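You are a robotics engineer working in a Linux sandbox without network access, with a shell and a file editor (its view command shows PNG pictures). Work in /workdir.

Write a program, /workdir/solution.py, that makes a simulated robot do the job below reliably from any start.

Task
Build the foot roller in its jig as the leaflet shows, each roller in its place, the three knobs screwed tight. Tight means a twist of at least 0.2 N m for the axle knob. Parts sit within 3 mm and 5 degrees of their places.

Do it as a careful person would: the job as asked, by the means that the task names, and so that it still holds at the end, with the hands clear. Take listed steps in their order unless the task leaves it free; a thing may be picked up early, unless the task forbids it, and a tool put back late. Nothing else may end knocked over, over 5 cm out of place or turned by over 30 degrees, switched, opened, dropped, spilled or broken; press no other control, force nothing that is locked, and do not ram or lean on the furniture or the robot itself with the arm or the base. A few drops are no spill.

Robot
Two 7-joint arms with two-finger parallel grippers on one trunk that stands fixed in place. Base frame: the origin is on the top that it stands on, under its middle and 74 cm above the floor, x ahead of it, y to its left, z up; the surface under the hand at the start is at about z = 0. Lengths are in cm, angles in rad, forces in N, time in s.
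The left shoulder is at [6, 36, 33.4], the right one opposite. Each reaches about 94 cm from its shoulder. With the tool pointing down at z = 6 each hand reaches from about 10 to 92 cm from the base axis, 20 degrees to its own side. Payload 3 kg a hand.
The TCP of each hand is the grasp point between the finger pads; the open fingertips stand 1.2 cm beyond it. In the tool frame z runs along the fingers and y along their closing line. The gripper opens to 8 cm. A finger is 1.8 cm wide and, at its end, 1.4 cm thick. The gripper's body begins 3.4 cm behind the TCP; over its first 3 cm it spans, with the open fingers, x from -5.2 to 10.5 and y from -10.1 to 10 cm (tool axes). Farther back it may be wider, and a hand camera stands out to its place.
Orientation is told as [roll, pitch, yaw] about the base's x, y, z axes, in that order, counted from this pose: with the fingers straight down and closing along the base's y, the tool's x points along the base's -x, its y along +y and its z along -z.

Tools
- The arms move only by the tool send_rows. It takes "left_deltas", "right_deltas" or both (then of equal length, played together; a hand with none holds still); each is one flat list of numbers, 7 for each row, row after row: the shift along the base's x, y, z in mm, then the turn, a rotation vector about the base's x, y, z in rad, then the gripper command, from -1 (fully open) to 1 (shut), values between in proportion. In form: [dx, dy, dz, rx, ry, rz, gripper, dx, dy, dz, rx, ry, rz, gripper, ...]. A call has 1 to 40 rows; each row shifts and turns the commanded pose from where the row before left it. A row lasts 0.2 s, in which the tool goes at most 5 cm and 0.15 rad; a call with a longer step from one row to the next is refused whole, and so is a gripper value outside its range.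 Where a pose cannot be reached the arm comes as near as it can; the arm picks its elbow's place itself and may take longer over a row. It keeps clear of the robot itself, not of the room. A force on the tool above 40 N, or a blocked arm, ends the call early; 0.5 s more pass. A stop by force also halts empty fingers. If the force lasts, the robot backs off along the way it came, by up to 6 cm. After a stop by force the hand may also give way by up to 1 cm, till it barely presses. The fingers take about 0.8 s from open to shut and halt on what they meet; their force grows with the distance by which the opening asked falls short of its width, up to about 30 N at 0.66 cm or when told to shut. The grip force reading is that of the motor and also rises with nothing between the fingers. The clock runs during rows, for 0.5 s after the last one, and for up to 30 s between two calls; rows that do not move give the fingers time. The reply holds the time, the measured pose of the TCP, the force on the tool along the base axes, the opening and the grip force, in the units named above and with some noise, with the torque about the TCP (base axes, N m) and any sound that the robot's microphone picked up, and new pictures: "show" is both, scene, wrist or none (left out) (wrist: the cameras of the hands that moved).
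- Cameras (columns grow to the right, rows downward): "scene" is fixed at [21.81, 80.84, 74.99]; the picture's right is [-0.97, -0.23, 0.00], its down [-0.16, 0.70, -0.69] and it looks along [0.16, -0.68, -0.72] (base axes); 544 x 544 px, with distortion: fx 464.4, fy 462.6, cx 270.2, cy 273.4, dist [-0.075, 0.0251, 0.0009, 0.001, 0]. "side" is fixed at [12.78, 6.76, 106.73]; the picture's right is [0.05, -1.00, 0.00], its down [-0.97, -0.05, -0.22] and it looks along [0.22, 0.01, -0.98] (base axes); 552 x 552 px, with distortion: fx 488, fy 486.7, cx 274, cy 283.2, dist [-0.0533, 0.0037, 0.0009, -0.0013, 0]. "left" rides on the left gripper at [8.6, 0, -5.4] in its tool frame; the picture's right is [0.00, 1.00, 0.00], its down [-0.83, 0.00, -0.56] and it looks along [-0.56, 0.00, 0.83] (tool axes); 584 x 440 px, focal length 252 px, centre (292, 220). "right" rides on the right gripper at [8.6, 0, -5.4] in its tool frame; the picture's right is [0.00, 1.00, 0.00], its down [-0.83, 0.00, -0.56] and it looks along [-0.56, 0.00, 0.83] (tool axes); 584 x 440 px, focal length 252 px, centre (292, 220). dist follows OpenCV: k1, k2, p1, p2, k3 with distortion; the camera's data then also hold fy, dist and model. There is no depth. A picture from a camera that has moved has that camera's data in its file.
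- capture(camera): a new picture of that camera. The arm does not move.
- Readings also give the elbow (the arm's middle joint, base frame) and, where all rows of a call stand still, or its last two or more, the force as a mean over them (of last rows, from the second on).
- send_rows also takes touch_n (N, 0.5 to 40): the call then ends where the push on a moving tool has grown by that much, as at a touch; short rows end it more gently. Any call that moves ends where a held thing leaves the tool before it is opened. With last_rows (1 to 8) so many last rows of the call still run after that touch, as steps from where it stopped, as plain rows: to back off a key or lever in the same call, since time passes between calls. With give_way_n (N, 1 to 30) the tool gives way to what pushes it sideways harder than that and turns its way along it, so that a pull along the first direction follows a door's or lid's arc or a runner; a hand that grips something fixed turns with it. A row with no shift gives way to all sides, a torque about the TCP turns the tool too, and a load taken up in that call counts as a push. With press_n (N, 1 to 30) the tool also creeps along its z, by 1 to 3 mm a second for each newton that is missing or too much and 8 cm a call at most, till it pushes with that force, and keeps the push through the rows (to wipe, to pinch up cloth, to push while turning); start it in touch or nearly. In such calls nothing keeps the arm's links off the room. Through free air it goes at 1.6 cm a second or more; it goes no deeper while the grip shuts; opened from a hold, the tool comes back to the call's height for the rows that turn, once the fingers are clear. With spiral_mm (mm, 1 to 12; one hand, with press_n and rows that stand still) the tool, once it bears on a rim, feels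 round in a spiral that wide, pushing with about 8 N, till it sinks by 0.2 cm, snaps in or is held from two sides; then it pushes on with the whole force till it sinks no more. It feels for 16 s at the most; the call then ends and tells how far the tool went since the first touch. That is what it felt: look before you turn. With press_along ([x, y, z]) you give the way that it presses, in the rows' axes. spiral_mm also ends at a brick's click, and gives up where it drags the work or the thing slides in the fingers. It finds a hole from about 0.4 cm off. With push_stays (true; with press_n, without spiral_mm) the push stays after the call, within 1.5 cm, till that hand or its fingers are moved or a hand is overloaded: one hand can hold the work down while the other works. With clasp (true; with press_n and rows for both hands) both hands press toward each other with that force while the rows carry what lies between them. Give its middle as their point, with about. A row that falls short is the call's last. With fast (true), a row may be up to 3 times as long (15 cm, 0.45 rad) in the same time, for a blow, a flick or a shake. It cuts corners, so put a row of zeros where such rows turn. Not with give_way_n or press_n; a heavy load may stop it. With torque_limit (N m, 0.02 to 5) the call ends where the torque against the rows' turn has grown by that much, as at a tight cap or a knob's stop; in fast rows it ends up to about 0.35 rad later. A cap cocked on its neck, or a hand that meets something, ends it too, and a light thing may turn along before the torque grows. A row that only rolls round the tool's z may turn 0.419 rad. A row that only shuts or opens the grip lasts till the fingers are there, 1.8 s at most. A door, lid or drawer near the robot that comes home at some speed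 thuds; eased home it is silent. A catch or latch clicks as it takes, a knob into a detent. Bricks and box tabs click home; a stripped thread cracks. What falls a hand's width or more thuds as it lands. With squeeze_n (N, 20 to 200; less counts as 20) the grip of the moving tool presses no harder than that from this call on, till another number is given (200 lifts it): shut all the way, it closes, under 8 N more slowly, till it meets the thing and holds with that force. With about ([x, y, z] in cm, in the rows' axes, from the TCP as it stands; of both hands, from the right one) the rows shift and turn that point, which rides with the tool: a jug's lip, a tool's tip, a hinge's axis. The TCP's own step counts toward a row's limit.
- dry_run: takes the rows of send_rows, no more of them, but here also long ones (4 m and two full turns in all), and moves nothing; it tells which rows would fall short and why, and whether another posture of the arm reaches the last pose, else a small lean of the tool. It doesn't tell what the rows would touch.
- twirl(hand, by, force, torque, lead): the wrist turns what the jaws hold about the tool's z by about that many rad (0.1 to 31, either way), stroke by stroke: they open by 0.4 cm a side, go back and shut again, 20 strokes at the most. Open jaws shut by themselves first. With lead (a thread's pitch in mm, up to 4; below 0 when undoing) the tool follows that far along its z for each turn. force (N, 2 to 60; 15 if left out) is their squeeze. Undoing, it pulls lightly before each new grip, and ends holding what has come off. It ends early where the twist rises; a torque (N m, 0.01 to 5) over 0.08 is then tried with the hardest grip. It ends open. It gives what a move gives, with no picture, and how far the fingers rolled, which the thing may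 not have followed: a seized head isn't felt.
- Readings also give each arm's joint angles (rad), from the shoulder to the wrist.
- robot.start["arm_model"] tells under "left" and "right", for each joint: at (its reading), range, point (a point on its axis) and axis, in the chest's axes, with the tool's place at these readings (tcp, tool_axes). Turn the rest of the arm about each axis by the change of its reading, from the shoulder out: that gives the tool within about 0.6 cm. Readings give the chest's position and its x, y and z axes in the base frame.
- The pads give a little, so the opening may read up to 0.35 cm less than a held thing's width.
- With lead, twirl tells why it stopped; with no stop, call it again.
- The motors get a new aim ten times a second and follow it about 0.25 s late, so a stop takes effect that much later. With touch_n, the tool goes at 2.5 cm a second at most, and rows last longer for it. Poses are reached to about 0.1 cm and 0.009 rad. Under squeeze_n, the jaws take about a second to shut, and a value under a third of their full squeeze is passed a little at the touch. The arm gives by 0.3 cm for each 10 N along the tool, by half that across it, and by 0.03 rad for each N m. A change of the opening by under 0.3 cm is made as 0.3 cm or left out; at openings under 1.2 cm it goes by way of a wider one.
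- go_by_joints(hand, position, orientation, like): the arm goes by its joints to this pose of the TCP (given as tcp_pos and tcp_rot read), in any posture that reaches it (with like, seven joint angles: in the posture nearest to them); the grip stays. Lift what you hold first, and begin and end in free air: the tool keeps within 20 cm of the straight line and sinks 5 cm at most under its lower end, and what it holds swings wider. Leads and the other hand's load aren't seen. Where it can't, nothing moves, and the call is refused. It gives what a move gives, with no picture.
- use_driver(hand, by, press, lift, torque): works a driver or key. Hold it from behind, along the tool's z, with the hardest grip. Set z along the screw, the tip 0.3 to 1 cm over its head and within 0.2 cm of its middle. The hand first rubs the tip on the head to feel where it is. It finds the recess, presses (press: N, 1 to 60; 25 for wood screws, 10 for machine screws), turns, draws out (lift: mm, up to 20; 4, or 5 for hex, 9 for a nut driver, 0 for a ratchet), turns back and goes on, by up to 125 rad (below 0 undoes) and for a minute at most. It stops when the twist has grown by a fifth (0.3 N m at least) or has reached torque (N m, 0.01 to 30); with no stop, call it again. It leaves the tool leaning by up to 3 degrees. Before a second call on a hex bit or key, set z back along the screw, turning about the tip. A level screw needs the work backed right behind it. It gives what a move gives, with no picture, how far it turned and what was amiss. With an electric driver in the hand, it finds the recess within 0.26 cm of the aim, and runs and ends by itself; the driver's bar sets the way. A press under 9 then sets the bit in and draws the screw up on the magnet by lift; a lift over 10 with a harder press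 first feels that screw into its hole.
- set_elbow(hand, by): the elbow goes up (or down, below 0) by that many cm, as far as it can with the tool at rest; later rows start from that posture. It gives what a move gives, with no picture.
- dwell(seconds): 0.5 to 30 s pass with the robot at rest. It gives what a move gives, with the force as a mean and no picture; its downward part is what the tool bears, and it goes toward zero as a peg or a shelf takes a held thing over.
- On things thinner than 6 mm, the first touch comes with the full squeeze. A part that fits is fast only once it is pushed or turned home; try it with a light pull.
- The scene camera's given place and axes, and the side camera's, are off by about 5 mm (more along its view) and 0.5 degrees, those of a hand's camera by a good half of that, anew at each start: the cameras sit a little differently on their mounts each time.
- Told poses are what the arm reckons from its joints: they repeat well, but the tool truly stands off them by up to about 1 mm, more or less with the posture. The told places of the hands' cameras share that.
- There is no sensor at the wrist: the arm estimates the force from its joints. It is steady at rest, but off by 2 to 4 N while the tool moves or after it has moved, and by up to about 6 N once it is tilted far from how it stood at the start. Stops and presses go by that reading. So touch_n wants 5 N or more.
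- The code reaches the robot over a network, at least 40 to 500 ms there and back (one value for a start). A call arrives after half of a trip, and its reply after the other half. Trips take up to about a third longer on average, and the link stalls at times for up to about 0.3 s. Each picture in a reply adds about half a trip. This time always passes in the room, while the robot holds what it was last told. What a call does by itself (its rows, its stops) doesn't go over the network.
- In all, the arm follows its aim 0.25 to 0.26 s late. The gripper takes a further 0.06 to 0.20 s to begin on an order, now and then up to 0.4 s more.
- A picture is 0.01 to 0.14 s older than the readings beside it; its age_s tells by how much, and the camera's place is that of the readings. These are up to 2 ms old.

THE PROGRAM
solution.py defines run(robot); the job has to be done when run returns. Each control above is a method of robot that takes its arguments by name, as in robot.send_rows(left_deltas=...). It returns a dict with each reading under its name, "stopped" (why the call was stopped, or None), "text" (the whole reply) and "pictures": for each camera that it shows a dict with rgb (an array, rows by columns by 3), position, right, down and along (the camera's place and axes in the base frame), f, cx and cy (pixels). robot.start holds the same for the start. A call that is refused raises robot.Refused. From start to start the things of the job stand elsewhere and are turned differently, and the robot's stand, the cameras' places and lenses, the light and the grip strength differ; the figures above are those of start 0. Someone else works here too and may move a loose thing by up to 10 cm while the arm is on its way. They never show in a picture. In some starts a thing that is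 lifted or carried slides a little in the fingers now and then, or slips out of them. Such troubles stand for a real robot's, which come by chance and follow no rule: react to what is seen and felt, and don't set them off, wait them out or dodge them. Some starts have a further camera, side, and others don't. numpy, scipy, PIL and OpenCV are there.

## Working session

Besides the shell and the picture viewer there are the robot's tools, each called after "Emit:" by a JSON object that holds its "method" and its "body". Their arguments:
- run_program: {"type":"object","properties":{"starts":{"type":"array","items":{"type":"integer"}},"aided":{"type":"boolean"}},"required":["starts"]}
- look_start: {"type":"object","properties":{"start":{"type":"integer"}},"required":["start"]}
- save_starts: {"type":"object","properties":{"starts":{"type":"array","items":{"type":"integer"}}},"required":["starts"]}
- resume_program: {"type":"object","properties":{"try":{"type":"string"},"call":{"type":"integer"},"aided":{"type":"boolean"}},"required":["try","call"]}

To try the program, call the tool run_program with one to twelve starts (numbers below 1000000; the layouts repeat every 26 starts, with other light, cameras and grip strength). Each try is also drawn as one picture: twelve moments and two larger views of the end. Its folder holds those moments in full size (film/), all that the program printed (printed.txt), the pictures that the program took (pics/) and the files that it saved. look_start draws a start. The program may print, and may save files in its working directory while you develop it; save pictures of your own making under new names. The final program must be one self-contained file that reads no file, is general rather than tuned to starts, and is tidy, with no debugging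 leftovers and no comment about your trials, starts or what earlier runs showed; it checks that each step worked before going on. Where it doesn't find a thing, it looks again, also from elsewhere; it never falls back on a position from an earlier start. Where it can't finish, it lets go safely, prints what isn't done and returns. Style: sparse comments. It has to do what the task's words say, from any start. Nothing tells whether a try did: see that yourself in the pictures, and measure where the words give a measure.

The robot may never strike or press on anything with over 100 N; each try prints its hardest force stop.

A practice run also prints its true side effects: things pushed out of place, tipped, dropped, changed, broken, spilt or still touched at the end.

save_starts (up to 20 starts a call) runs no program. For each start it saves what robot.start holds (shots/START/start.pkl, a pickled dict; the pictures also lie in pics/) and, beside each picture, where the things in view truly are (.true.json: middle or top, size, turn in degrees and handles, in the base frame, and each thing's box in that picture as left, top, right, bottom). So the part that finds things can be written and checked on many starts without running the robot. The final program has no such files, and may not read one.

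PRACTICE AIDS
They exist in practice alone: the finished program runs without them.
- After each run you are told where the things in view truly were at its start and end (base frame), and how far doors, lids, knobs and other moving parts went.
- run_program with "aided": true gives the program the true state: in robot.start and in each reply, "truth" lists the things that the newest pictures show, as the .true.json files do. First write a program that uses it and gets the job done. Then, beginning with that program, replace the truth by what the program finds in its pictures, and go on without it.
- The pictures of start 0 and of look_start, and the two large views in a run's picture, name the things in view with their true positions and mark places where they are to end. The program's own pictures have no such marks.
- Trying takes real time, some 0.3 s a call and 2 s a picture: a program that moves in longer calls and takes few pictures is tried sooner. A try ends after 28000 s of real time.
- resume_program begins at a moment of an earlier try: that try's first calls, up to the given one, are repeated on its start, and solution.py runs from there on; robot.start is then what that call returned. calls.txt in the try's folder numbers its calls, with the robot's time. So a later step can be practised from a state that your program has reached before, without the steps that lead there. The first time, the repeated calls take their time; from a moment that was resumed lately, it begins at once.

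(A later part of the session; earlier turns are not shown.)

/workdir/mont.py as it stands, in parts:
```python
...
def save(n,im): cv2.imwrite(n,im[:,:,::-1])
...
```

```bash
cd /workdir && cat > solution.py <<'E'
def run(robot):
    s=robot.start
    print('start',s['stopped'],s['right_finger_gap'])
    r=robot.send_rows(right_deltas=[0,0,0,0,0,0,1]*5)
    print('after still rows',r['stopped'],r['right_finger_gap'],r['right_finger_force'])
    robot.capture(camera='right')
    r=robot.send_rows(right_deltas=[0,0,0,0,0,0,-0.475])
    print('opened',r['right_finger_gap'])
E
grep -l "left the tool" runs/*/out.txt | wc -l; for f in $(grep -l "left the tool" runs/0[23]*/out.txt); do echo $f; grep -B3 "left the tool" $f | grep -E "left the tool|take|thread|seat_b|screw|set_aside" | cut -c1-150; done
```

```text
36
runs/021_start21/out.txt
#182 t335 cpu70 pic36 take right knob@[ 50. -54.] lean1.6 yaw0.52 cost10.8 tilt0.30 yaw2.1
#193 t351 cpu70 pic38 set_aside right
  #194 go_by_joints {} [ 44.99 -43.48  17.09] F[-0.4, -0.1, -0.1] gap 0.0 stopped (right hand): the held thing left the tool; the commanded pose is no
runs/022_start20/out.txt
#107 t172 cpu22 pic23 take right fluted@[25.3 10.1] cost0.1 tilt0.00 yaw2.6
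  #118 send_rows {} [25.24 10.06 10.59] F[1.5, 0.5, 0.8] gap 0.0 stopped in row 4 (right hand): the held thing left the tool; the commanded pose is no
runs/022_start5/out.txt
#133 t188 cpu20 pic28 take left fluted@[ 36.25 -28.19] cost0.1 tilt0.00 yaw-0.3
  #147 go_by_joints {} [ 41.54 -13.82  21.18] F[0.6, 1.3, 1.3] gap 0.08 stopped (left hand): the held thing left the tool; the commanded pose is now t
#219 t312 cpu30 pic40 take right studded@[  8.39 -19.37] cost8.0 tilt0.60 yaw-2.4
  #231 send_rows {} [ 12.97 -15.33   9.67] F[-0.8, -1.3, -1.7] gap 0.56 stopped in row 4 (right hand): the held thing left the tool; the commanded pos
runs/023_start22/out.txt
#91 t135 cpu15 pic23 take left fluted@[27.1  -3.86] cost0.1 tilt0.00 yaw0.3
#112 t166 cpu16 pic26 take left studded@[ 35.59 -28.96] cost0.1 tilt0.00 yaw2.4
  #124 send_rows {} [ 35.23 -28.91  17.95] F[-0.3, 1.6, 0.0] gap 2.22 stopped in row 6 (left hand): the held thing left the tool; the commanded pose i
runs/023_start24/out.txt
#63 t113 cpu16 pic19 take right fluted@[ 39.96 -19.81] cost0.1 tilt0.00 yaw2.9
  #75 go_by_joints {} [ 40.9  -13.8   18.89] F[0.2, 0.5, 1.3] gap 0.0 stopped (right hand): the held thing left the tool; the commanded pose is now th
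#79 t135 cpu18 pic22 take right fluted@[ 49.25 -14.11] cost0.1 tilt0.00 yaw2.4
#98 t162 cpu19 pic25 take right studded@[46.2  -2.45] cost0.0 tilt0.00 yaw2.9
  #109 send_rows {} [46.19 -2.43 12.7 ] F[1.5, 1.1, 0.9] gap 0.0 stopped in row 5 (right hand): the held thing left the tool; the commanded pose is no
#114 t181 cpu21 pic28 take right studded@[ 38.53 -10.86] cost0.1 tilt0.00 yaw-3.1
  #125 send_rows {} [ 38.49 -10.89  17.67] F[-0.2, 0.6, 1.1] gap 0.0 stopped in row 6 (right hand): the held thing left the tool; the commanded pose i
#171 t262 cpu26 pic36 take right fluted@[ 38.66 -29.26] cost0.1 tilt0.00 yaw-3.1
  #183 go_by_joints {} [ 41.55 -24.12  19.31] F[1.4, 0.2, 1.2] gap 0.0 stopped (right hand): the held thing left the tool; the commanded pose is now t
#187 t283 cpu28 pic39 take left fluted@[ 16.58 -14.17] cost1.6 tilt0.00 yaw-2.6
  #200 send_rows {} [ 16.46 -14.11  16.25] F[-1.7, -1.0, -1.7] gap 0.68 stopped in row 6 (left hand): the held thing left the tool; the commanded pose
#207 t312 cpu30 pic42 take left fluted@[ 16.25 -18.04] cost0.1 tilt0.00 yaw-2.1
#229 t345 cpu32 pic45 take left studded@[53.76 42.22] cost0.1 tilt0.00 yaw1.3
  #240 send_rows {} [53.96 42.09 17.95] F[-1.8, -1.1, -0.8] gap 2.42 stopped in row 6 (left hand): the held thing left the tool; the commanded pose is
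#383 t573 cpu43 pic67 take right fluted@[ 42. -10.] cost0.1 tilt0.00 yaw2.1
  #394 send_rows {} [ 41.93 -10.08  17.  ] F[0.3, -0.1, 3.3] gap 1.56 stopped in row 6 (right hand): the held thing left the tool; the commanded pose 
runs/023_start26/out.txt
#40 t85 cpu12 pic16 take right axle board@[33.72 34.55] cost3.2 tilt0.00 yaw0.1
  #53 send_rows {} [33.74 34.49  9.1 ] F[-2.8, 0.9, -0.2] gap 0.0 stopped in row 3 (right hand): the held thing left the tool; the commanded pose is n
runs/023_start30/out.txt
#261 t374 cpu27 pic46 take right studded@[10.13 11.3 ] cost6.3 tilt0.30 yaw-2.4
  #275 send_rows {} [12.13 13.09 10.25] F[0.3, 1.0, -0.9] gap 0.43 stopped in row 4 (right hand): the held thing left the tool; the commanded pose is 
#282 t404 cpu33 pic49 take right studded@[14.   16.22] lean1.6 yaw2.54 cost16.4 tilt0.30 yaw1.0
  #295 send_rows {} [11.17 12.03 12.13] F[-0.7, 1.6, -0.7] gap 0.0 stopped in row 4 (right hand): the held thing left the tool; the commanded pose is 
runs/023_start45/out.txt
#109 t190 cpu17 pic25 take right studded@[ 27.26 -59.33] cost0.2 tilt0.00 yaw-0.0
#129 t222 cpu19 pic28 take right fluted@[ 55.03 -67.52] cost0.1 tilt0.00 yaw-1.8
  #141 send_rows {} [ 54.78 -67.69  14.78] F[1.0, -1.8, -1.1] gap 0.0 stopped in row 5 (right hand): the held thing left the tool; the commanded pose 
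#330 t552 cpu33 pic55 take right fluted@[26.  8.] cost0.1 tilt0.00 yaw0.5
  #341 send_rows {} [25.97  7.99 17.95] F[0.6, -0.6, -2.1] gap 0.49 stopped in row 6 (right hand): the held thing left the tool; the commanded pose is
runs/026_start57/out.txt
#224 t356 cpu26 pic42 take left studded@[ 9.36 -9.72] cost8.1 tilt0.45 yaw2.4
  #237 send_rows {} [ 12.39 -12.74  10.43] F[0.8, 1.8, -0.2] gap 0.51 stopped in row 4 (left hand): the held thing left the tool; the commanded pose i
#244 t389 cpu28 pic45 take left studded@[  8.75 -12.23] cost7.0 tilt0.30 yaw2.6
  #257 send_rows {} [ 11.77 -14.18  11.48] F[0.9, 1.4, -1.4] gap 0.0 stopped in row 4 (left hand): the held thing left the tool; the commanded pose is
#264 t422 cpu32 pic48 take left studded@[  9.1  -11.96] lean1.6 yaw0.91 cost8.7 tilt0.45 yaw2.5
  #277 send_rows {} [ 12.72 -14.67  15.78] F[0.6, 1.3, -0.8] gap 0.0 stopped in row 5 (left hand): the held thing left the tool; the commanded pose is
runs/026_start66/out.txt
#147 t247 cpu20 pic32 take left ridged@[ 29.1  -19.08] cost0.1 tilt0.00 yaw-0.0
#169 t284 cpu22 pic35 take right studded@[ 37.07 -26.21] cost0.1 tilt0.00 yaw3.1
  #180 send_rows {} [ 37.17 -26.22  10.61] F[1.3, 1.2, -1.0] gap 0.4 stopped in row 4 (right hand): the held thing left the tool; the commanded pose i
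runs/026_start72/out.txt
#290 t415 cpu36 pic51 take left side board@[46.49 43.73] cost0.2 tilt0.00 yaw2.2
  #302 go_by_joints {} [48.23 37.97 21.87] F[-0.3, -1.2, 1.6] gap 0.0 stopped (left hand): the held thing left the tool; the commanded pose is now the
runs/026_start75/out.txt
  take -> False
#52 t100 cpu16 pic19 take right axle board@[27.7   3.68] cost3.2 tilt0.00 yaw1.5
  #63 send_rows {} [27.61  3.54  9.03] F[0.8, 1.0, -2.3] gap 0.0 stopped in row 3 (right hand): the held thing left the tool; the commanded pose is no
#213 t355 cpu28 pic43 take left studded@[ 22.62 -31.43] cost4.4 tilt0.00 yaw-2.9
#234 t389 cpu31 pic46 take right fluted@[ 19.58 -47.54] cost7.0 tilt0.60 yaw2.1
  #246 send_rows {} [ 23.35 -54.08  11.42] F[-1.0, -0.2, -0.9] gap 0.93 stopped in row 5 (right hand): the held thing left the tool; the commanded pos
runs/027_start30/out.txt
#489 t646 cpu33 pic58 set_aside left
  #492 send_rows {} [26.05 -7.99  4.41] F[-2.5, -1.3, 0.7] gap 0.0 stopped in row 6 (left hand): the held thing left the tool; the commanded pose is n
runs/028_start30/out.txt
  take -> False
#46 t86 cpu12 pic17 take left axle board@[25.55 55.33] cost6.3 tilt0.30 yaw-1.4
  #59 go_by_joints {} [29.72 54.07  9.46] F[-2.6, -1.5, -0.2] gap 0.0 stopped (left hand): the held thing left the tool; the commanded pose is now the
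runs/030_start1/out.txt
#32 t54 cpu10 pic13 take right axle board@[17.9  14.63] cost3.3 tilt0.00 yaw2.1
  #44 send_rows {} [18.13 14.69  9.07] F[0.1, 1.1, -1.0] gap 0.0 stopped in row 3 (right hand): the held thing left the tool; the commanded pose is no
runs/032_start1/out.txt
#51 t81 cpu13 pic16 take right axle board@[21.72 17.43] lean1.7 yaw2.11 cost7.6 tilt0.45 yaw-2.6
  #63 send_rows {} [24.7  19.22 12.57] F[1.1, 1.8, -0.2] gap 0.0 stopped in row 4 (right hand): the held thing left the tool; the commanded pose is no
runs/033_start104/out.txt
#309 t450 cpu48 pic59 take right fluted@[ 46. -10.] cost0.1 tilt0.00 yaw1.8
  #320 send_rows {} [45.87 -9.92 10.58] F[0.6, -0.3, -1.7] gap 0.0 stopped in row 4 (right hand): the held thing left the tool; the commanded pose is 
runs/033_start105/out.txt
#36 t58 cpu12 pic15 take right axle board@[17.81 15.2 ] cost3.3 tilt0.00 yaw2.1
  #48 send_rows {} [17.89 15.13  9.05] F[0.2, -0.2, -1.1] gap 0.0 stopped in row 3 (right hand): the held thing left the tool; the commanded pose is n
runs/033_start106/out.txt
#64 t119 cpu12 pic17 take right fluted@[ 33.88 -14.07] cost0.1 tilt0.00 yaw1.8
#84 t152 cpu14 pic20 take right studded@[47.64 -1.5 ] cost0.1 tilt0.00 yaw2.6
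  #95 send_rows {} [47.55 -1.5   9.84] F[-1.4, 2.7, -0.7] gap 0.0 stopped in row 4 (right hand): the held thing left the tool; the commanded pose is n
runs/033_start30/out.txt
#78 t129 cpu16 pic21 take right fluted@[ 54.55 -16.43] cost0.1 tilt0.00 yaw-1.3
  take -> False
#82 t132 cpu17 pic22 take right fluted@[ 55.32 -16.55] cost0.0 tilt0.00 yaw-1.3
  #93 send_rows {} [ 55.27 -16.54  12.66] F[-0.2, 1.1, 0.1] gap 0.0 stopped in row 5 (right hand): the held thing left the tool; the commanded pose is
runs/033_start42/out.txt
#54 t89 cpu16 pic17 set_aside right
  #57 go_by_joints {} [ 57.18 -40.85   8.73] F[1.0, 1.4, 1.1] gap 0.0 stopped (right hand): the held thing left the tool; the commanded pose is now th
#133 t214 cpu35 pic26 take right fluted@[33.71 -9.4 ] cost0.1 tilt0.00 yaw1.0
#153 t239 cpu36 pic29 take right studded@[21.37 13.29] cost0.1 tilt0.00 yaw-2.4
  #164 send_rows {} [21.2  13.09  9.92] F[0.1, 1.9, -0.8] gap 0.0 stopped in row 4 (right hand): the held thing left the tool; the commanded pose is n
#207 t308 cpu40 pic38 take left studded@[ 22.76 -14.23] cost0.1 tilt0.00 yaw0.8
#228 t342 cpu41 pic41 take left ridged@[ 14.62 -22.13] cost4.5 tilt0.00 yaw-2.1
  #240 send_rows {} [ 14.63 -22.09  10.67] F[-0.7, 0.3, 0.5] gap 0.0 stopped in row 4 (left hand): the held thing left the tool; the commanded pose is
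runs/033_start72/out.txt
#94 t142 cpu17 pic22 take right fluted@[25.28 10.01] cost0.1 tilt0.00 yaw2.1
  #106 send_rows {} [25.29 10.08 15.62] F[-0.5, -2.2, -0.7] gap 0.99 stopped in row 6 (right hand): the held thing left the tool; the commanded pose i
#175 t260 cpu26 pic34 take right studded@[ 40.52 -15.51] cost0.2 tilt0.00 yaw2.4
  #189 go_by_joints {} [41.17 -3.66 19.24] F[0.0, -2.1, -0.6] gap 0.0 stopped (right hand): the held thing left the tool; the commanded pose is now th
runs/034_start113/out.txt
#45 t98 cpu14 pic16 take right axle board@[18.09  6.28] cost3.2 tilt0.00 yaw0.1
  #58 send_rows {} [17.94  6.24  8.93] F[0.8, 0.9, 0.3] gap 0.0 stopped in row 3 (right hand): the held thing left the tool; the commanded pose is now
#319 t588 cpu38 pic55 take left side board@[44.88 -0.24] cost0.1 tilt0.00 yaw2.3
  #331 send_rows {} [44.95 -0.26  9.96] F[-0.1, -1.7, 0.5] gap 0.95 stopped in row 4 (left hand): the held thing left the tool; the commanded pose is 
runs/034_start123/out.txt
#136 t206 cpu21 pic28 take right fluted@[ 54.65 -67.71] cost0.1 tilt0.00 yaw-1.6
#157 t237 cpu23 pic31 take left studded@[ 12.09 -17.45] cost2.6 tilt0.00 yaw-1.8
  #170 send_rows {} [ 12.07 -17.29  11.36] F[1.2, -1.3, -0.1] gap 0.0 stopped in row 4 (left hand): the held thing left the tool; the commanded pose i
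runs/034_start124/out.txt
#96 t166 cpu18 pic22 take right fluted@[25.21 10.18] cost0.1 tilt0.00 yaw2.1
#116 t193 cpu19 pic25 take right studded@[ 40.26 -15.42] cost0.1 tilt0.00 yaw2.6
  #127 send_rows {} [ 40.32 -15.49  10.64] F[-0.1, 1.6, -0.8] gap 0.0 stopped in row 4 (right hand): the held thing left the tool; the commanded pose 
#291 t450 cpu30 pic52 take left side board@[46.88 44.49] cost0.2 tilt0.00 yaw2.2
  #303 go_by_joints {} [43.88 34.98 22.6 ] F[0.9, 1.6, 1.4] gap 0.47 stopped (left hand): the held thing left the tool; the commanded pose is now the 
runs/034_start125/out.txt
#55 t100 cpu12 pic16 take right axle board@[16.86 14.53] cost3.3 tilt0.00 yaw0.1
  #67 send_rows {} [16.76 14.47  9.  ] F[0.3, 2.1, -0.5] gap 0.0 stopped in row 3 (right hand): the held thing left the tool; the commanded pose is no
runs/034_start72/out.txt
#114 t176 cpu24 pic25 take right studded@[ 40.36 -15.5 ] cost0.1 tilt0.00 yaw2.4
#133 t201 cpu25 pic28 take right fluted@[32.16 -3.44] cost0.1 tilt0.00 yaw2.4
  #144 send_rows {} [32.1  -3.48  9.93] F[-0.3, -1.6, 0.0] gap 0.78 stopped in row 4 (right hand): the held thing left the tool; the commanded pose is
#234 t338 cpu33 pic43 take left fluted@[ 30.41 -12.07] cost0.1 tilt0.00 yaw-0.0
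#253 t364 cpu34 pic46 take left studded@[ 12.78 -18.94] cost2.5 tilt0.00 yaw-1.8
  #264 send_rows {} [ 12.67 -18.93  10.66] F[0.5, -0.7, 1.4] gap 0.0 stopped in row 4 (left hand): the held thing left the tool; the commanded pose is
```

Emit:
{"method": "resume_program", "body": {"try": "036_start1023", "call": 91}}

```text
start 1023: the program ran to its end; ended at 145 s after 3 calls; force stops 0; side effects: none; picture: runs/045_start1023/film.png
truly, at the start (base frame, cm): axle board middle [18.0, 6.2, 7.5], turned 5.0 degrees; side board middle [44.8, -0.2, 0.8], turned 134.0 degrees; fluted roller middle [38.7, -60.3, 1.8], turned -98.0 degrees; studded roller middle [24.9, -18.9, 1.8], turned -129.0 degrees; fluted roller middle [25.3, -64.6, 1.8], turned -96.0 degrees; studded roller middle [53.3, -58.5, 1.8], turned 70.0 degrees; ridged roller middle [25.1, -42.5, 1.8], turned 131.0 degrees; studded roller middle [48.1, -48.0, 1.8], turned 149.0 degrees; fluted roller middle [2.5, -49.7, 1.8], turned 74.0 degrees; studded roller middle [49.8, -25.7, 1.8], turned -56.0 degrees; fluted roller middle [39.0, -42.3, 1.8], turned -120.0 degrees; axle knob middle [18.5, -46.4, 0.9], turned -157.0 degrees; axle knob middle [26.2, -50.6, 0.9], turned -163.0 degrees; axle knob middle [36.6, -51.5, 0.9], turned -173.0 degrees; foot roller leaflet middle [65.5, -30.9, 13.3], turned -87.0 degrees
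truly, at the end (base frame, cm): axle board middle [37.5, -24.0, 8.3], turned -90.0 degrees; side board middle [44.8, -0.2, 0.8], turned 134.0 degrees; fluted roller middle [38.7, -60.3, 1.8], turned -98.0 degrees; studded roller middle [24.9, -18.9, 1.8], turned -129.0 degrees; fluted roller middle [25.3, -64.6, 1.8], turned -96.0 degrees; studded roller middle [53.3, -58.5, 1.8], turned 70.0 degrees; ridged roller middle [25.1, -42.5, 1.8], turned 131.0 degrees; studded roller middle [48.1, -48.0, 1.8], turned 149.0 degrees; fluted roller middle [2.5, -49.7, 1.8], turned 74.0 degrees; studded roller middle [49.8, -25.7, 1.8], turned -56.0 degrees; fluted roller middle [37.5, -29.8, 4.2], turned -90.0 degrees; axle knob middle [18.5, -46.4, 0.9], turned -157.0 degrees; axle knob middle [26.2, -50.6, 0.9], turned -163.0 degrees; axle knob middle [36.6, -51.5, 0.9], turned -173.0 degrees; foot roller leaflet middle [65.5, -30.9, 13.3], turned -87.0 degrees
start None 4.4
after still rows None 4.4 42.0
opened 5.9
```

```bash
cd /workdir && cp sol_035.py solution.py && cat src/*.py | cmp - sol_035.py && echo "src same" ; ls runs | tail -3; awk '{t=$2; d=t-p; p=t; printf "%s %s %.1f %s\n",$1,$2,d,$4}' runs/036_start1016/calls.txt | sed -n 285,420p | tr '\n' ';'; echo; ls runs/036_start1016/film; ls runs/036_start1016/pics | grep png | tail -42 | tr '\n' ' '
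```

```text
src same
043_start1023
044_start1023
045_start1023
285 383.7 1.5 send_rows;286 385.1 1.4 send_rows;287 387.3 2.2 go_by_joints;288 387.3 0.0 capture;289 389.1 1.8 send_rows;290 390.7 1.6 go_by_joints;291 390.8 0.1 dry_run;292 390.8 0.0 capture;293 392.8 2.0 send_rows;294 392.8 0.0 capture;295 393.6 0.8 send_rows;296 395.8 2.2 send_rows;297 397.5 1.7 send_rows;298 398.2 0.7 send_rows;299 400.3 2.1 send_rows;300 401.8 1.5 send_rows;301 403.0 1.2 send_rows;302 405.1 2.1 go_by_joints;303 405.1 0.0 capture;304 406.8 1.7 send_rows;305 408.5 1.7 go_by_joints;306 408.5 0.0 dry_run;307 408.6 0.1 capture;308 410.5 1.9 send_rows;309 410.6 0.1 capture;310 411.4 0.8 send_rows;311 413.5 2.1 send_rows;312 415.0 1.5 send_rows;313 415.7 0.7 send_rows;314 417.8 2.1 send_rows;315 420.9 3.1 go_by_joints;316 422.3 1.4 go_by_joints;317 422.4 0.1 dry_run;318 422.4 0.0 capture;319 424.2 1.8 send_rows;320 428.4 4.2 send_rows;321 429.8 1.4 send_rows;322 430.7 0.9 send_rows;323 431.9 1.2 send_rows;324 434.8 2.9 go_by_joints;325 434.9 0.1 capture;326 436.5 1.6 send_rows;327 438.4 1.9 go_by_joints;328 440.6 2.2 go_by_joints;329 440.7 0.1 dry_run;330 440.7 0.0 capture;331 442.5 1.8 send_rows;332 442.6 0.1 capture;333 443.4 0.8 send_rows;334 445.6 2.2 send_rows;335 446.7 1.1 send_rows;336 447.5 0.8 send_rows;337 449.2 1.7 send_rows;338 451.3 2.1 go_by_joints;339 451.4 0.1 dry_run;340 452.3 0.9 send_rows;341 453.9 1.6 send_rows;342 455.2 1.3 send_rows;343 456.0 0.8 send_rows;344 456.8 0.8 send_rows;345 458.0 1.2 send_rows;346 459.3 1.3 send_rows;347 460.1 0.8 send_rows;348 460.8 0.7 send_rows;349 462.2 1.4 send_rows;350 463.5 1.3 send_rows;351 464.3 0.8 send_rows;352 465.0 0.7 send_rows;353 466.6 1.6 send_rows;354 467.8 1.2 send_rows;355 468.6 0.8 send_rows;356 469.3 0.7 send_rows;357 470.8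 1.5 send_rows;358 472.0 1.2 send_rows;359 472.8 0.8 send_rows;360 473.6 0.8 send_rows;361 474.8 1.2 send_rows;362 476.0 1.2 send_rows;363 476.8 0.8 send_rows;364 477.5 0.7 send_rows;365 479.0 1.5 send_rows;366 480.3 1.3 send_rows;367 481.0 0.7 send_rows;368 481.8 0.8 send_rows;369 483.3 1.5 send_rows;370 484.6 1.3 send_rows;371 485.7 1.1 send_rows;372 487.1 1.4 send_rows;373 494.5 7.4 twirl;374 499.6 5.1 send_rows;375 549.6 50.0 twirl;376 553.1 3.5 send_rows;377 604.9 51.8 twirl;378 608.5 3.6 send_rows;379 658.1 49.6 twirl;380 659.3 1.2 send_rows;381 661.2 1.9 go_by_joints;382 665.2 4.0 go_by_joints;383 665.2 0.0 capture;384 666.6 1.4 send_rows;385 669.2 2.6 go_by_joints;386 671.4 2.2 go_by_joints;387 673.5 2.1 go_by_joints;388 673.6 0.1 dry_run;389 673.6 0.0 capture;390 675.4 1.8 send_rows;391 675.5 0.1 capture;392 676.3 0.8 send_rows;393 678.5 2.2 send_rows;394 679.4 0.9 send_rows;395 680.2 0.8 send_rows;396 682.0 1.8 send_rows;397 683.5 1.5 go_by_joints;398 683.6 0.1 dry_run;399 684.5 0.9 send_rows;400 686.7 2.2 send_rows;401 688.0 1.3 send_rows;402 688.8 0.8 send_rows;403 689.5 0.7 send_rows;404 691.2 1.7 send_rows;405 692.5 1.3 send_rows;406 693.7 1.2 send_rows;407 695.0 1.3 send_rows;408 702.2 7.2 twirl;409 707.5 5.3 send_rows;410 758.5 51.0 twirl;411 762.0 3.5 send_rows;412 813.7 51.7 twirl;413 817.2 3.5 send_rows;414 855.2 38.0 twirl;415 856.4 1.2 send_rows;416 859.3 2.9 go_by_joints;417 862.2 2.9 go_by_joints;418 862.2 0.0 capture;419 866.1 3.9 send_rows;420 868.2 2.1 go_by_joints;
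00_0s.png
01_41s.png
02_79s.png
03_115s.png
04_162s.png
05_227s.png
06_285s.png
07_391s.png
08_605s.png
09_814s.png
10_985s.png
11_1100s.png
165_left.png 167_left.png 182_left.png 186_left.png 188_left.png 204_left.png 209_right.png 212_right.png 226_right.png 230_right.png 232_right.png 247_right.png 253_left.png 255_left.png 270_left.png 275_left.png 277_left.png 293_left.png 298_left.png 300_left.png 310_left.png 315_left.png 317_left.png 327_left.png 332_left.png 334_left.png 343_left.png 347_left.png 349_left.png 359_left.png 367_left.png 372_right.png 374_right.png 430_right.png 436_left.png 438_left.png 469_left.png 474_right.png 476_right.png 493_right.png 495_right.png 527_right.png 
```

```bash
cd /workdir && cat src/e_view.py src/f_find.py
```

```text
CAMERA_PLACE = np.array([8.6, 0.0, -5.4])
CAMERA_AXES = np.array([[0.0, 1.0, 0.0], [-0.828, 0.0, -0.561], [-0.561, 0.0, 0.828]]).T


class View:
    """A picture with its camera. Colours are log ratios, counted from those of the blue table."""

    def __init__(self, picture, mount=np.zeros(6)):
        self.told_place = np.array(picture["position"], float)
        axes = np.transpose([picture[key] for key in ("right", "down", "along")])
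        self.told_axes = Rotation.from_matrix(axes).as_matrix()
        self.focal = np.array([picture["f"], picture.get("fy", picture["f"])])
        self.centre = np.array([picture["cx"], picture["cy"]]) - 0.5
        self.lens = np.array(picture.get("dist", np.zeros(5)))
        self.remount(mount)

        self.rgb = np.asarray(picture["rgb"], np.float32)
        self.size = np.array(self.rgb.shape[1::-1])
        red, green, blue = np.log(cv2.GaussianBlur(self.rgb, (0, 0), 0.8) + 10).transpose(2, 0, 1)
        tones = np.dstack([blue - red, green - (red + blue) / 2, (red + green + blue) / 3])
        lit = tones[..., 2] > np.percentile(tones[..., 2], 75) - 1.0
        table = lit & (np.abs(tones[..., 0] - np.percentile(tones[lit, 0], 97)) < 0.12) & (tones[..., 1] < 0.2)
        self.tones = tones - np.median(tones[table], axis=0)
        blue, green, light = self.tones.transpose(2, 0, 1)
        grey = (blue > -0.5) & (blue < -0.13) & (np.abs(green) < 0.12)
        wood = (blue < -0.49) & (green > -0.035) & (green < 0.18)
        self.colours = {name: mask.astype(np.float32) for name, mask in {
            "table": (blue > -0.13) & (np.abs(green) < 0.14) & (light > -0.85),
            "jig": grey & (light > -0.2), "knob": grey & (light < -0.2), "studded": green > 0.18,
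            "ridged": (blue < -0.49) & (green <= -0.035), "fluted": wood, "wood": wood,
            "board": wood & (blue < -0.57)}.items()}
        self.coolness = self.rgb[..., 2] - self.rgb[..., 0]
        self.darkness = -self.rgb[..., :2].mean(2)
        self.open = self.unscreened = np.ones_like(self.coolness)

    def remount(self, mount):
        """Corrects the told camera pose by a shift and a turn in the camera's own axes."""
        self.place = self.told_place + self.told_axes @ mount[:3]
        self.axes = self.told_axes @ turn(mount[3:])

    def project(self, points):
        local = (np.asarray(points, float) - self.place) @ self.axes
        flat = local[..., :2] / np.maximum(local[..., 2:], 1e-3)
        if self.lens.any():
            flat = np.clip(flat, -1.2, 1.2)
            x, y, square = flat[..., 0], flat[..., 1], (flat ** 2).sum(-1)
            k1, k2, p1, p2, k3 = self.lens
            gain = 1 + square * (k1 + square * (k2 + square * k3))
            flat = np.stack([x * gain + 2 * p1 * x * y + p2 * (square + 2 * x * x),
                             y * gain + 2 * p2 * x * y + p1 * (square + 2 * y * y)], -1)
        return np.clip(self.centre + self.focal * flat, -1e4, 1e4)

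    def inside(self, pixels, border=2):
        return ((pixels >= border) & (pixels < self.size - 1 - border)).all(-1)

    def steepness(self, points):
        rays = self.place - points
        return rays[..., 2] / np.linalg.norm(rays, axis=-1)

    def pixel_size(self, point):
        return np.linalg.norm(self.place - point) / self.focal[0]

    def blur(self, point):
        return self.pixel_size(point) / self.steepness(point)

    def cover(self, balls):
        """Marks what the robot hides."""
        depths = (balls[:, :3] - self.place) @ self.axes[:, 2]
        for pixel, depth, radius in zip(self.project(balls[:, :3]), depths, balls[:, 3]):
            if depth > radius + 1 and np.abs(pixel).max() < 1500:
                size = int(self.focal[0] * (radius + 0.5) / depth)
                cv2.circle(self.unscreened, tuple(int(v) for v in pixel), size, 0, -1)

    def screen(self, solids):
        """Marks also what these tall things hide, in place of any that were marked before."""
        self.open = self.unscreened.copy()
        for points in solids:
            ahead = points[(points - self.place) @ self.axes[:, 2] > 2]
            if len(ahead) > 2:
                cv2.fillConvexPoly(self.open, cv2.convexHull(self.project(ahead).astype(np.int32)), 0)

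    def shows(self, points, border=2):
        pixels = self.project(points)
        return self.inside(pixels, border) & (sample(self.open, pixels) > 0.5)

    def share(self, colour, points):
        """How much of the given points has that colour."""
        return sample(self.colours[colour], self.project(points)).mean()


def sample(image, pixels, method=cv2.INTER_LINEAR):
    grid = np.ascontiguousarray(pixels.reshape(len(pixels) if pixels.ndim > 1 else 1, -1, 2), np.float32)
    values = cv2.remap(image, grid, None, method, borderMode=cv2.BORDER_REPLICATE)
    return values.reshape(pixels.shape[:-1] + image.shape[2:])


CELL = 0.4
GROUND = np.stack(np.meshgrid(np.arange(-16, 100, CELL), np.arange(-104, 104, CELL), 0.0, indexing="ij"), -1)[:, :, 0]


def box(length, width, height):
    return np.array([[x * length / 2, y * width / 2, z] for z in (0, height) for x in (-1, 1) for y in (-1, 1)])


def rings(*profile, count=24):
    angles = np.arange(count) * 2 * np.pi / count
    return np.vstack([np.c_[r * np.cos(angles), r * np.sin(angles), np.full(count, z)] for r, z in profile])


SOLIDS = {"jig": box(*JIG), "knob": rings((1.32, 0), (1.32, 1.1), (1.08, 1.47), (0.5, 1.62)),
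          "leaflet": np.array([[x * LEAFLET[0] / 2, y, z] for x in (-1, 1) for y, z in (
              (0, 0), (LEAFLET_LEAN / 2, LEAFLET[2] / 2), (LEAFLET_LEAN, LEAFLET[2]), (LEAFLET[1], 0))]),
          **{kind: box(17.51, 5.17, 1.52) for kind in BOARDS},
          **{kind: rings((1.75, 0), (2.16, 0.35), (2.16, 3.25), (1.75, 3.6)) for kind in ROLLERS}}


def find_edges(view, points, reach, colour=None, by_light=False):
    """Follows the outline of a convex solid and seeks its edge in the picture, up to reach cm aside.

    Gives, for each spot on the outline: its weights on the points, the outward normal, the edge's pixel,
    and whether an edge was found. Without a colour, the edge is that between the table and anything else.
    """
    corners = view.project(points)
    order = cv2.convexHull(corners.astype(np.float32), returnPoints=False)[:, 0]
    sides = corners[np.roll(order, -1)] - corners[order]
    lengths = np.linalg.norm(sides, axis=1) + 1e-9
    run = np.linspace(0, lengths.sum(), int(np.clip(lengths.sum() / 3, 24, 240)), endpoint=False)
    side = np.searchsorted(np.cumsum(lengths), run, "right")
    part = ((run - (np.cumsum(lengths) - lengths)[side]) / lengths[side])[:, None]
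    weights = np.eye(len(points))[order[side]] * (1 - part) + np.eye(len(points))[np.roll(order, -1)[side]] * part
    spots, along = view.project(weights @ points), sides[side] / lengths[side, None]
    normals = along[:, ::-1] * [1, -1]

    span = np.ceil(max(reach / view.pixel_size(points.mean(0)), 2.0)) + 1
    steps = np.arange(-span, span + 0.01, 0.25)
    lines = spots[:, None] + normals[:, None] * steps[:, None]
    image = view.darkness if by_light else view.coolness
    profile = sum(sample(image, lines + k * along[:, None], cv2.INTER_CUBIC) for k in (-1, 0, 1)) / 3
    own = view.colours[colour] if colour else 1 - view.colours["table"]
    inner, outer = (sample(own, lines[:, 4:-4] + k * normals[:, None]) for k in (-2.5, 3.5))
    slope = profile[:, 8:] - profile[:, :-8]
    rated = np.where((inner > 0.5) & (outer < 0.5), slope, 0)
    peak, rows = rated[:, 1:-1].argmax(1) + 1, np.arange(len(spots))
    before, top, after = (slope[rows, peak + k] for k in (-1, 0, 1))
    offsets = steps[peak + 4] + 0.125 * np.clip((before - after) / np.minimum(before - 2 * top + after, -1e-6), -1, 1)
    edges = spots + normals * offsets[:, None]
    found = (rated[rows, peak] > 3) & (top >= before) & (top >= after)
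    return weights, normals, edges, found & view.inside(edges, 4) & (sample(view.open, edges) > 0.5)


def fit_outline(views, model, guess, doubt, reaches, colour=None, by_light=False):
    """Adjusts the values that model turns into a solid until its outline lies on the pictures' edges.

    Doubt is how far each value may stray. Gives the values and the share of the outline that bears them out.
    """
    values, doubt, support = np.array(guess, float), np.array(doubt), 0.0
    for reach in reaches:
        points = model(values)
        seen = [(view, *find_edges(view, points, reach, colour, by_light)) for view in views]
        if sum(found.sum() for *_, found in seen) < 10:
            return values, 0.0
        pixel = np.mean([view.pixel_size(points.mean(0)) for view in views])

        def misses(trial):
            solid = model(trial)
            return np.concatenate([((view.project(weights[found] @ solid) - edges[found]) * normals[found]).sum(1)
                                   for view, weights, normals, edges, found in seen])

        for scale in np.array([3, 1.5, 1, 1]) * max(0.4, 0.25 * reach / pixel):
            miss = misses(values)
            jac = np.array([(misses(values + step) - miss) * 1e3 for step in np.diag(doubt) / 1e3])
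            weighted = jac * 0.2 / (1 + (miss / scale) ** 2)
            values = values - doubt * np.linalg.solve(weighted @ jac.T + np.eye(len(values)),
                                                      weighted @ miss + (values - guess) / doubt)
        support = (np.abs(misses(values)) < max(1.3, 0.25 / pixel)).sum() / sum(len(found) for *_, found in seen)
    return values, support


def fit_thing(views, thing, reaches=(1.0, 0.5)):
    """A copy of the thing, moved on its level to where the pictures show it, and the support for that."""
    def placed(values):
        return Thing(thing.kind, [*values[:2], thing.place[2]], values[2], thing.lean)

    doubt = 3.0, 3.0, 1e-6 if thing.kind in ROUND and not thing.lies else 0.3
    values, support = fit_outline(views, lambda v: placed(v).world(SOLIDS[thing.kind]),
                                  [*thing.place[:2], thing.yaw], doubt, reaches)
    return placed(values), support


def fit_mount(views, jig):
    """How a hand's camera really sits and where the jig is, from views of its top face; and the support."""
    face = box(*JIG[:2], JIG[2] - 0.1)[4:]

    def model(values):
        for view in views:
            view.remount(values[:6])
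        return Thing("jig", [*values[6:8], 0], values[8]).world(face)

    jig = fit_thing(views[:2], jig, (2.0, 1.0))[0]
    values, support = fit_outline(views, model, [0] * 6 + [*jig.place[:2], jig.yaw],
                                  [0.25, 0.25, 0.4] + [0.005] * 3 + [5, 5, 1], (1.5, 0.8, 0.4, 0.3), by_light=True)
    return values[:6], Thing("jig", [*values[6:8], 0], values[8]), support


def find_hole(view, centre, axes, radius, reach):
    """The middle of a dark round hole in the plane through centre, and how much darker than its rim it is."""
    step = radius / 12
    ticks = np.arange(-round(reach / step) - 24, round(reach / step) + 25) * step
    grid = centre + np.stack(np.meshgrid(ticks, ticks, 0.0, indexing="ij"), -1)[:, :, 0] @ axes.T
    light = np.log(10 - sample(view.darkness, view.project(grid)))
    disc, inner, outer = (patch(1, 0, 0, 0, rounding=size, size=22) for size in (12, 13, 21))
    rim = outer & ~inner
    rows, columns = np.indices(rim.shape) - 22
    sides = [average(light, rim & half) for half in (rows > 6, rows < -6, columns > 6, columns < -6)]
    darker = (np.min(sides, axis=0) - average(light, disc))[24:-24, 24:-24]
    scores = (np.mean(sides, axis=0) - average(light, disc))[24:-24, 24:-24] + 0.3 * darker
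    cell = np.unravel_index(scores.argmax(), scores.shape)
    return grid[24:-24, 24:-24][cell], darker[cell]


def fit_round(view, guess, reaches=(1.0, 0.5)):
    """A roller or a knob in the pose that suits the picture best, and the support for that.

    A hole on top shows a roller to stand upright and a knob to be upside down; a knob's dome has none.
    The guessed pose is favoured, the more the less the view can tell.
    """
    knob, pixel, options = guess.kind == "knob", view.pixel_size(guess.place), []
    vague = knob and pixel > (0.125 if view.steepness(guess.place) > 0.85 else 0.085)
    favour = 0.3 if vague else max(0.02, 2 * pixel - 0.23)
    lying = [(guess.yaw + k * np.pi / 6, np.pi / 2) for k in range(12 if knob else 6)]
    for yaw, lean in [(0.0, 0.0)] + [(0.0, np.pi)] * knob + lying:
        thing, support = fit_thing([view], Thing(guess.kind, guess.place, yaw, lean), reaches)
        points = thing.world(SOLIDS[thing.kind])
        weights, normals, edges, found = find_edges(view, points, 0.4)
        misses = ((view.project(weights @ points) - edges) * normals).sum(1)
        score = (found * np.exp(-(misses / max(0.8, 0.08 / pixel)) ** 2)).mean()
        if lean == np.pi * knob:
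            top = thing.place + UP * (thing.outline[3] - 0.1)
            contrast = find_hole(view, top, np.eye(3), 0.3 if knob else BORE_R, 0.35)[1]
            if contrast > 0.8:
                return thing, support
            score += 0.6 * (contrast - 0.45)
        elif knob and lean and (thing.middle - view.place) @ thing.axes[:, 2] > 0.4 * pixel * view.focal[0]:
            score += 0.3 * (find_hole(view, thing.world([0, 0, 0]), thing.axes, 0.3, 0.3)[1] - 0.3)
        options.append((score + favour * thing.is_near(guess, 5.0, 0.12), thing, support))
    return max(options, key=lambda option: option[0])[1:]


def patch(step, yaw, length, width, centre=(0, 0), rounding=0.0, size=14):
    """A mask of a turned rectangle with round corners; its rows run along x, its columns along y."""
    ticks = np.arange(-round(size / step), round(size / step) + 1) * step
    points = np.stack(np.meshgrid(ticks, ticks, indexing="ij"), -1) @ turn(UP * yaw)[:2, :2] - centre
    return outside(np.abs(points[..., 0]) - length / 2, np.abs(points[..., 1]) - width / 2) <= rounding


def average(image, mask):
    return cv2.filter2D(image, -1, mask.astype(np.float32) / mask.sum(), borderType=cv2.BORDER_CONSTANT)


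def peaks(scores, least, apart):
    """Cells of the local bests, the best first."""
    scores, cells = scores.copy(), []
    while scores.max() > least and len(cells) < 8:
        row, column = np.unravel_index(scores.argmax(), scores.shape)
        cells.append((row, column))
        cv2.circle(scores, (int(column), int(row)), int(apart), -1.0, -1)
    return cells


def ends_there(view, thing):
    """Whether both ends of a board or of the jig are in sight, and where they should be."""
    colour, half = "jig" if thing.kind == "jig" else "wood", OUTLINES[thing.kind][0]
    for end in (-1, 1):
        within, beyond = (thing.world([[end * (half + out), y, 0.8] for y in np.linspace(-1.8, 1.8, 5)])
                          for out in (-1, 1.8))
        if view.shows(beyond).mean() < 0.5 or view.share(colour, within) < 0.35 or view.share(colour, beyond) > 0.65:
            return False
    return True


def has_axles(view, board):
    """Whether thin rods stand out from their background where a board's axles would be; None if that is hidden."""
    rods = board.world([[x, 0, z] for x in (-PITCH, 0, PITCH) for z in np.arange(3.5, 12.6)])
    rods = rods[view.shows(rods, 8)]
    if len(rods) < 6:
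        return None
    aside = np.cross(view.place - rods, board.axes[:, 2])
    aside /= np.linalg.norm(aside, axis=1, keepdims=True)
    tones = sample(view.tones, view.project(rods[:, None] + aside[:, None] * np.c_[[-1.0, 1.0, -0.25, 0, 0.25]]))
    contrast = np.linalg.norm(tones[:, 2:, None] - tones[:, None, :2], axis=3).min(2).max(1)
    return bool(np.median(contrast) > 0.155)


def find_toppled(view, ground, votes):
    """What may be an axle board on its edge, the likeliest first: a strip of wood with three rods at one side."""
    yaws = np.arange(30) * np.pi / 30
    scores = np.array([average(votes, patch(CELL, yaw, 16.5, 1.2)) + average(votes, patch(CELL, yaw, 16.5, 7)) / 4
                       - average(votes, patch(CELL, yaw, 26, 3) & ~patch(CELL, yaw, 23, 4)) / 2 for yaw in yaws])
    options = []
    for cell in peaks(scores.max(0), 0.7, 4.5 / CELL):
        ray = view.place - ground[cell]
        place = (ground[cell] + ray * (BOARD[1] / 2 - ground[cell][2]) / ray[2]) * [1, 1, 0]
        for yaw in yaws[scores[(..., *cell)].argmax()] + np.array([0, np.pi]):
            thing, support = fit_thing([view], Thing("axle board", place, yaw, TOPPLED), (2.0, 1.0, 0.5))
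            if support > 0.6 and has_axles(view, thing):
                options.append((support, thing))
    return [thing for _, thing in sorted(options, key=lambda option: -option[0])]


def find_things(view, known, with_jig, with_toppled):
    """The parts that a picture shows on the table; those that are known are expected to lie as before."""
    step, ground = CELL, GROUND + 1.2 * UP
    valid = view.shows(ground) & (view.steepness(ground) > 0.5)
    if valid.sum() < 500:
        return []
    column, row, columns, rows = cv2.boundingRect(valid.astype(np.uint8))
    ground, valid = (grid[row:row + rows, column:column + columns] for grid in (ground, valid))
    pixels = view.project(ground)
    maps = {name: sample(mask, pixels) * valid for name, mask in view.colours.items()}

    guesses, yaws = [], np.arange(30) * np.pi / 30
    for kind, colour, (length, width, _) in [("side board", "wood", BOARD)] + [("jig", "jig", JIG)] * with_jig:
        scores, votes = [], maps[colour] - maps["table"]
        for yaw in yaws:
            inner = patch(step, yaw, length, width)
            band = patch(step, yaw, length + 3, width + 3) & ~inner
            scores.append(average(votes, inner) - average(votes, band) / 2)
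        scores = np.array(scores)
        guesses += [Thing(kind, ground[cell] * [1, 1, 0], yaws[scores[(..., *cell)].argmax()])
                    for cell in peaks(scores.max(0), 0.72, 4.5 / step)]
    for kind in ROUND:
        radius = OUTLINES[kind][2]
        inner = patch(step, 0, 0, 0, rounding=radius, size=4.4)
        band = patch(step, 0, 0, 0, rounding=radius + 1.6, size=4.4) & ~inner
        spill = average(maps[kind], band)
        scores = (average(maps[kind], inner) + (average(maps["table"], band) - spill) / 2) * (spill < 0.36)
        guesses += [Thing(kind, ground[cell] * [1, 1, 0]) for cell in peaks(scores, 0.72, 1.7 * radius / step)]

    things = []
    for guess in guesses:
        if any(thing.covers(guess.place, 1.0) for thing in things):
            continue
        for old in known:
            if old.kind == guess.kind and old.covers(guess.place, 0.7):
                guess = Thing(old.kind, guess.place, old.yaw, old.lean)
        thing, support = fit_round(view, guess) if guess.kind in ROUND else fit_thing([view], guess)
        if support < 0.5 or np.linalg.norm(thing.place - guess.place) > 2.5:
            continue
        if not (view.shows(thing.world(SOLIDS[thing.kind])).mean() > 0.9 if thing.kind in ROUND
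                else ends_there(view, thing)):
            continue
        if thing.kind in BOARDS:
            axles = has_axles(view, thing)
            if axles is None:
                continue
            thing.kind = "axle board" if axles else "side board"
        things.append(thing)
    if with_toppled and all(thing.kind != "axle board" for thing in things):
        for board in find_toppled(view, ground, maps["wood"] - maps["table"])[:1]:
            things = [board, *(thing for thing in things if thing.kind in ROUND or not board.covers(thing.place, 3))]
    for thing in things:
        thing.blur = view.blur(thing.place)
    return things


def find_leaflet(views, table):
    """The leaning sheet: its lower edge has table in front and at both ends, and none behind."""
    seen, width, best = table[::2, ::2].astype(np.float32), LEAFLET[0], (0.0, None)
    for yaw in np.radians(np.arange(-170, -9, 2.5)):
        behind, front, left, right = (average(seen, patch(2 * CELL, yaw, *size, centre, size=26)) for size, centre in (
            ((width - 4, 6), (0, 4)), ((width, 2), (0, -1.5)),
            ((3, 4), (-width / 2 - 2, 0.5)), ((3, 4), (width / 2 + 2, 0.5))))
        scores = (2 * front + left + right) / 4 - 2 * behind
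        cell = np.unravel_index(scores.argmax(), scores.shape)
        if scores[cell] > best[0]:
            best = scores[cell], Thing("leaflet", GROUND[::2, ::2][cell], yaw)
    if best[0] < 0.7:
        return None
    return fit_thing(views, best[1], (3.0, 1.5, 0.8))[0]
```

```bash
cd /workdir && awk '{t=$2; d=t-p; p=t; printf "%s %.1f %s\n",$1,d,$4}' runs/036_start1016/calls.txt | sed -n 245,300p | tr '\n' ';'; python3 -c "
from PIL import Image, ImageDraw
d='runs/036_start1016/pics/'
names=['293_left','298_left','300_left','310_left','315_left','317_left','327_left','332_left','334_left','343_left','347_left','349_left']
W,H=400,301
im=Image.new('RGB',(W*4,H*3))
for i,n in enumerate(names):
    p=Image.open(d+n+'.png').convert('RGB').resize((W,H))
    ImageDraw.Draw(p).text((5,5),n,fill=(255,0,0))
    im.paste(p,((i%4)*W,(i//4)*H))
im.save('/tmp/m1.png')
"; for s in 035_start1000 035_start1010 035_start1011 036_start1021; do echo; cat runs/$s/printed.txt; done
```

```text
245 0.8 send_rows;246 1.7 send_rows;247 3.2 go_by_joints;248 1.3 go_by_joints;249 0.1 dry_run;250 0.8 send_rows;251 2.5 send_rows;252 1.7 send_rows;253 1.0 send_rows;254 1.3 send_rows;255 3.0 go_by_joints;256 0.0 capture;257 1.2 send_rows;258 1.8 go_by_joints;259 0.0 dry_run;260 0.1 capture;261 1.9 send_rows;262 0.0 capture;263 0.9 send_rows;264 2.1 send_rows;265 1.4 send_rows;266 0.8 send_rows;267 2.0 send_rows;268 1.5 send_rows;269 1.4 send_rows;270 0.8 send_rows;271 2.2 go_by_joints;272 0.0 capture;273 1.8 send_rows;274 1.7 go_by_joints;275 0.0 dry_run;276 0.1 capture;277 2.1 send_rows;278 0.0 capture;279 0.8 send_rows;280 2.2 send_rows;281 1.6 send_rows;282 0.8 send_rows;283 1.9 send_rows;284 1.6 go_by_joints;285 1.5 send_rows;286 1.4 send_rows;287 2.2 go_by_joints;288 0.0 capture;289 1.8 send_rows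;290 1.6 go_by_joints;291 0.1 dry_run;292 0.0 capture;293 2.0 send_rows;294 0.0 capture;295 0.8 send_rows;296 2.2 send_rows;297 1.7 send_rows;298 0.7 send_rows;299 2.1 send_rows;300 1.5 send_rows;
Trying again: the fluted part slipped out of the fingers.
Trying again: the side board part slipped out of the fingers.
Trying again: the side board part slipped out of the fingers.
The foot roller is built and its three knobs are tight.

Trying again: the ridged part slipped out of the fingers.
Trying again: no ridged part is in reach.
Trying again: no ridged part is in reach.
Trying again: no ridged part is in reach.
Trying again: no ridged part is in reach.
Trying again: no ridged part is in reach.
Trying again: no ridged part is in reach.
Stopped: no ridged part is in reach. Not fitted: ridged, studded, fluted, studded, fluted, side board, knob, knob, knob

Trying again: the studded part has shifted in the fingers.
Trying again: the studded part slipped out of the fingers.
Trying again: the fluted part slipped out of the fingers.
The foot roller is built and its three knobs are tight.

Trying again: the right arm can't go on.
The foot roller is built and its three knobs are tight.
```

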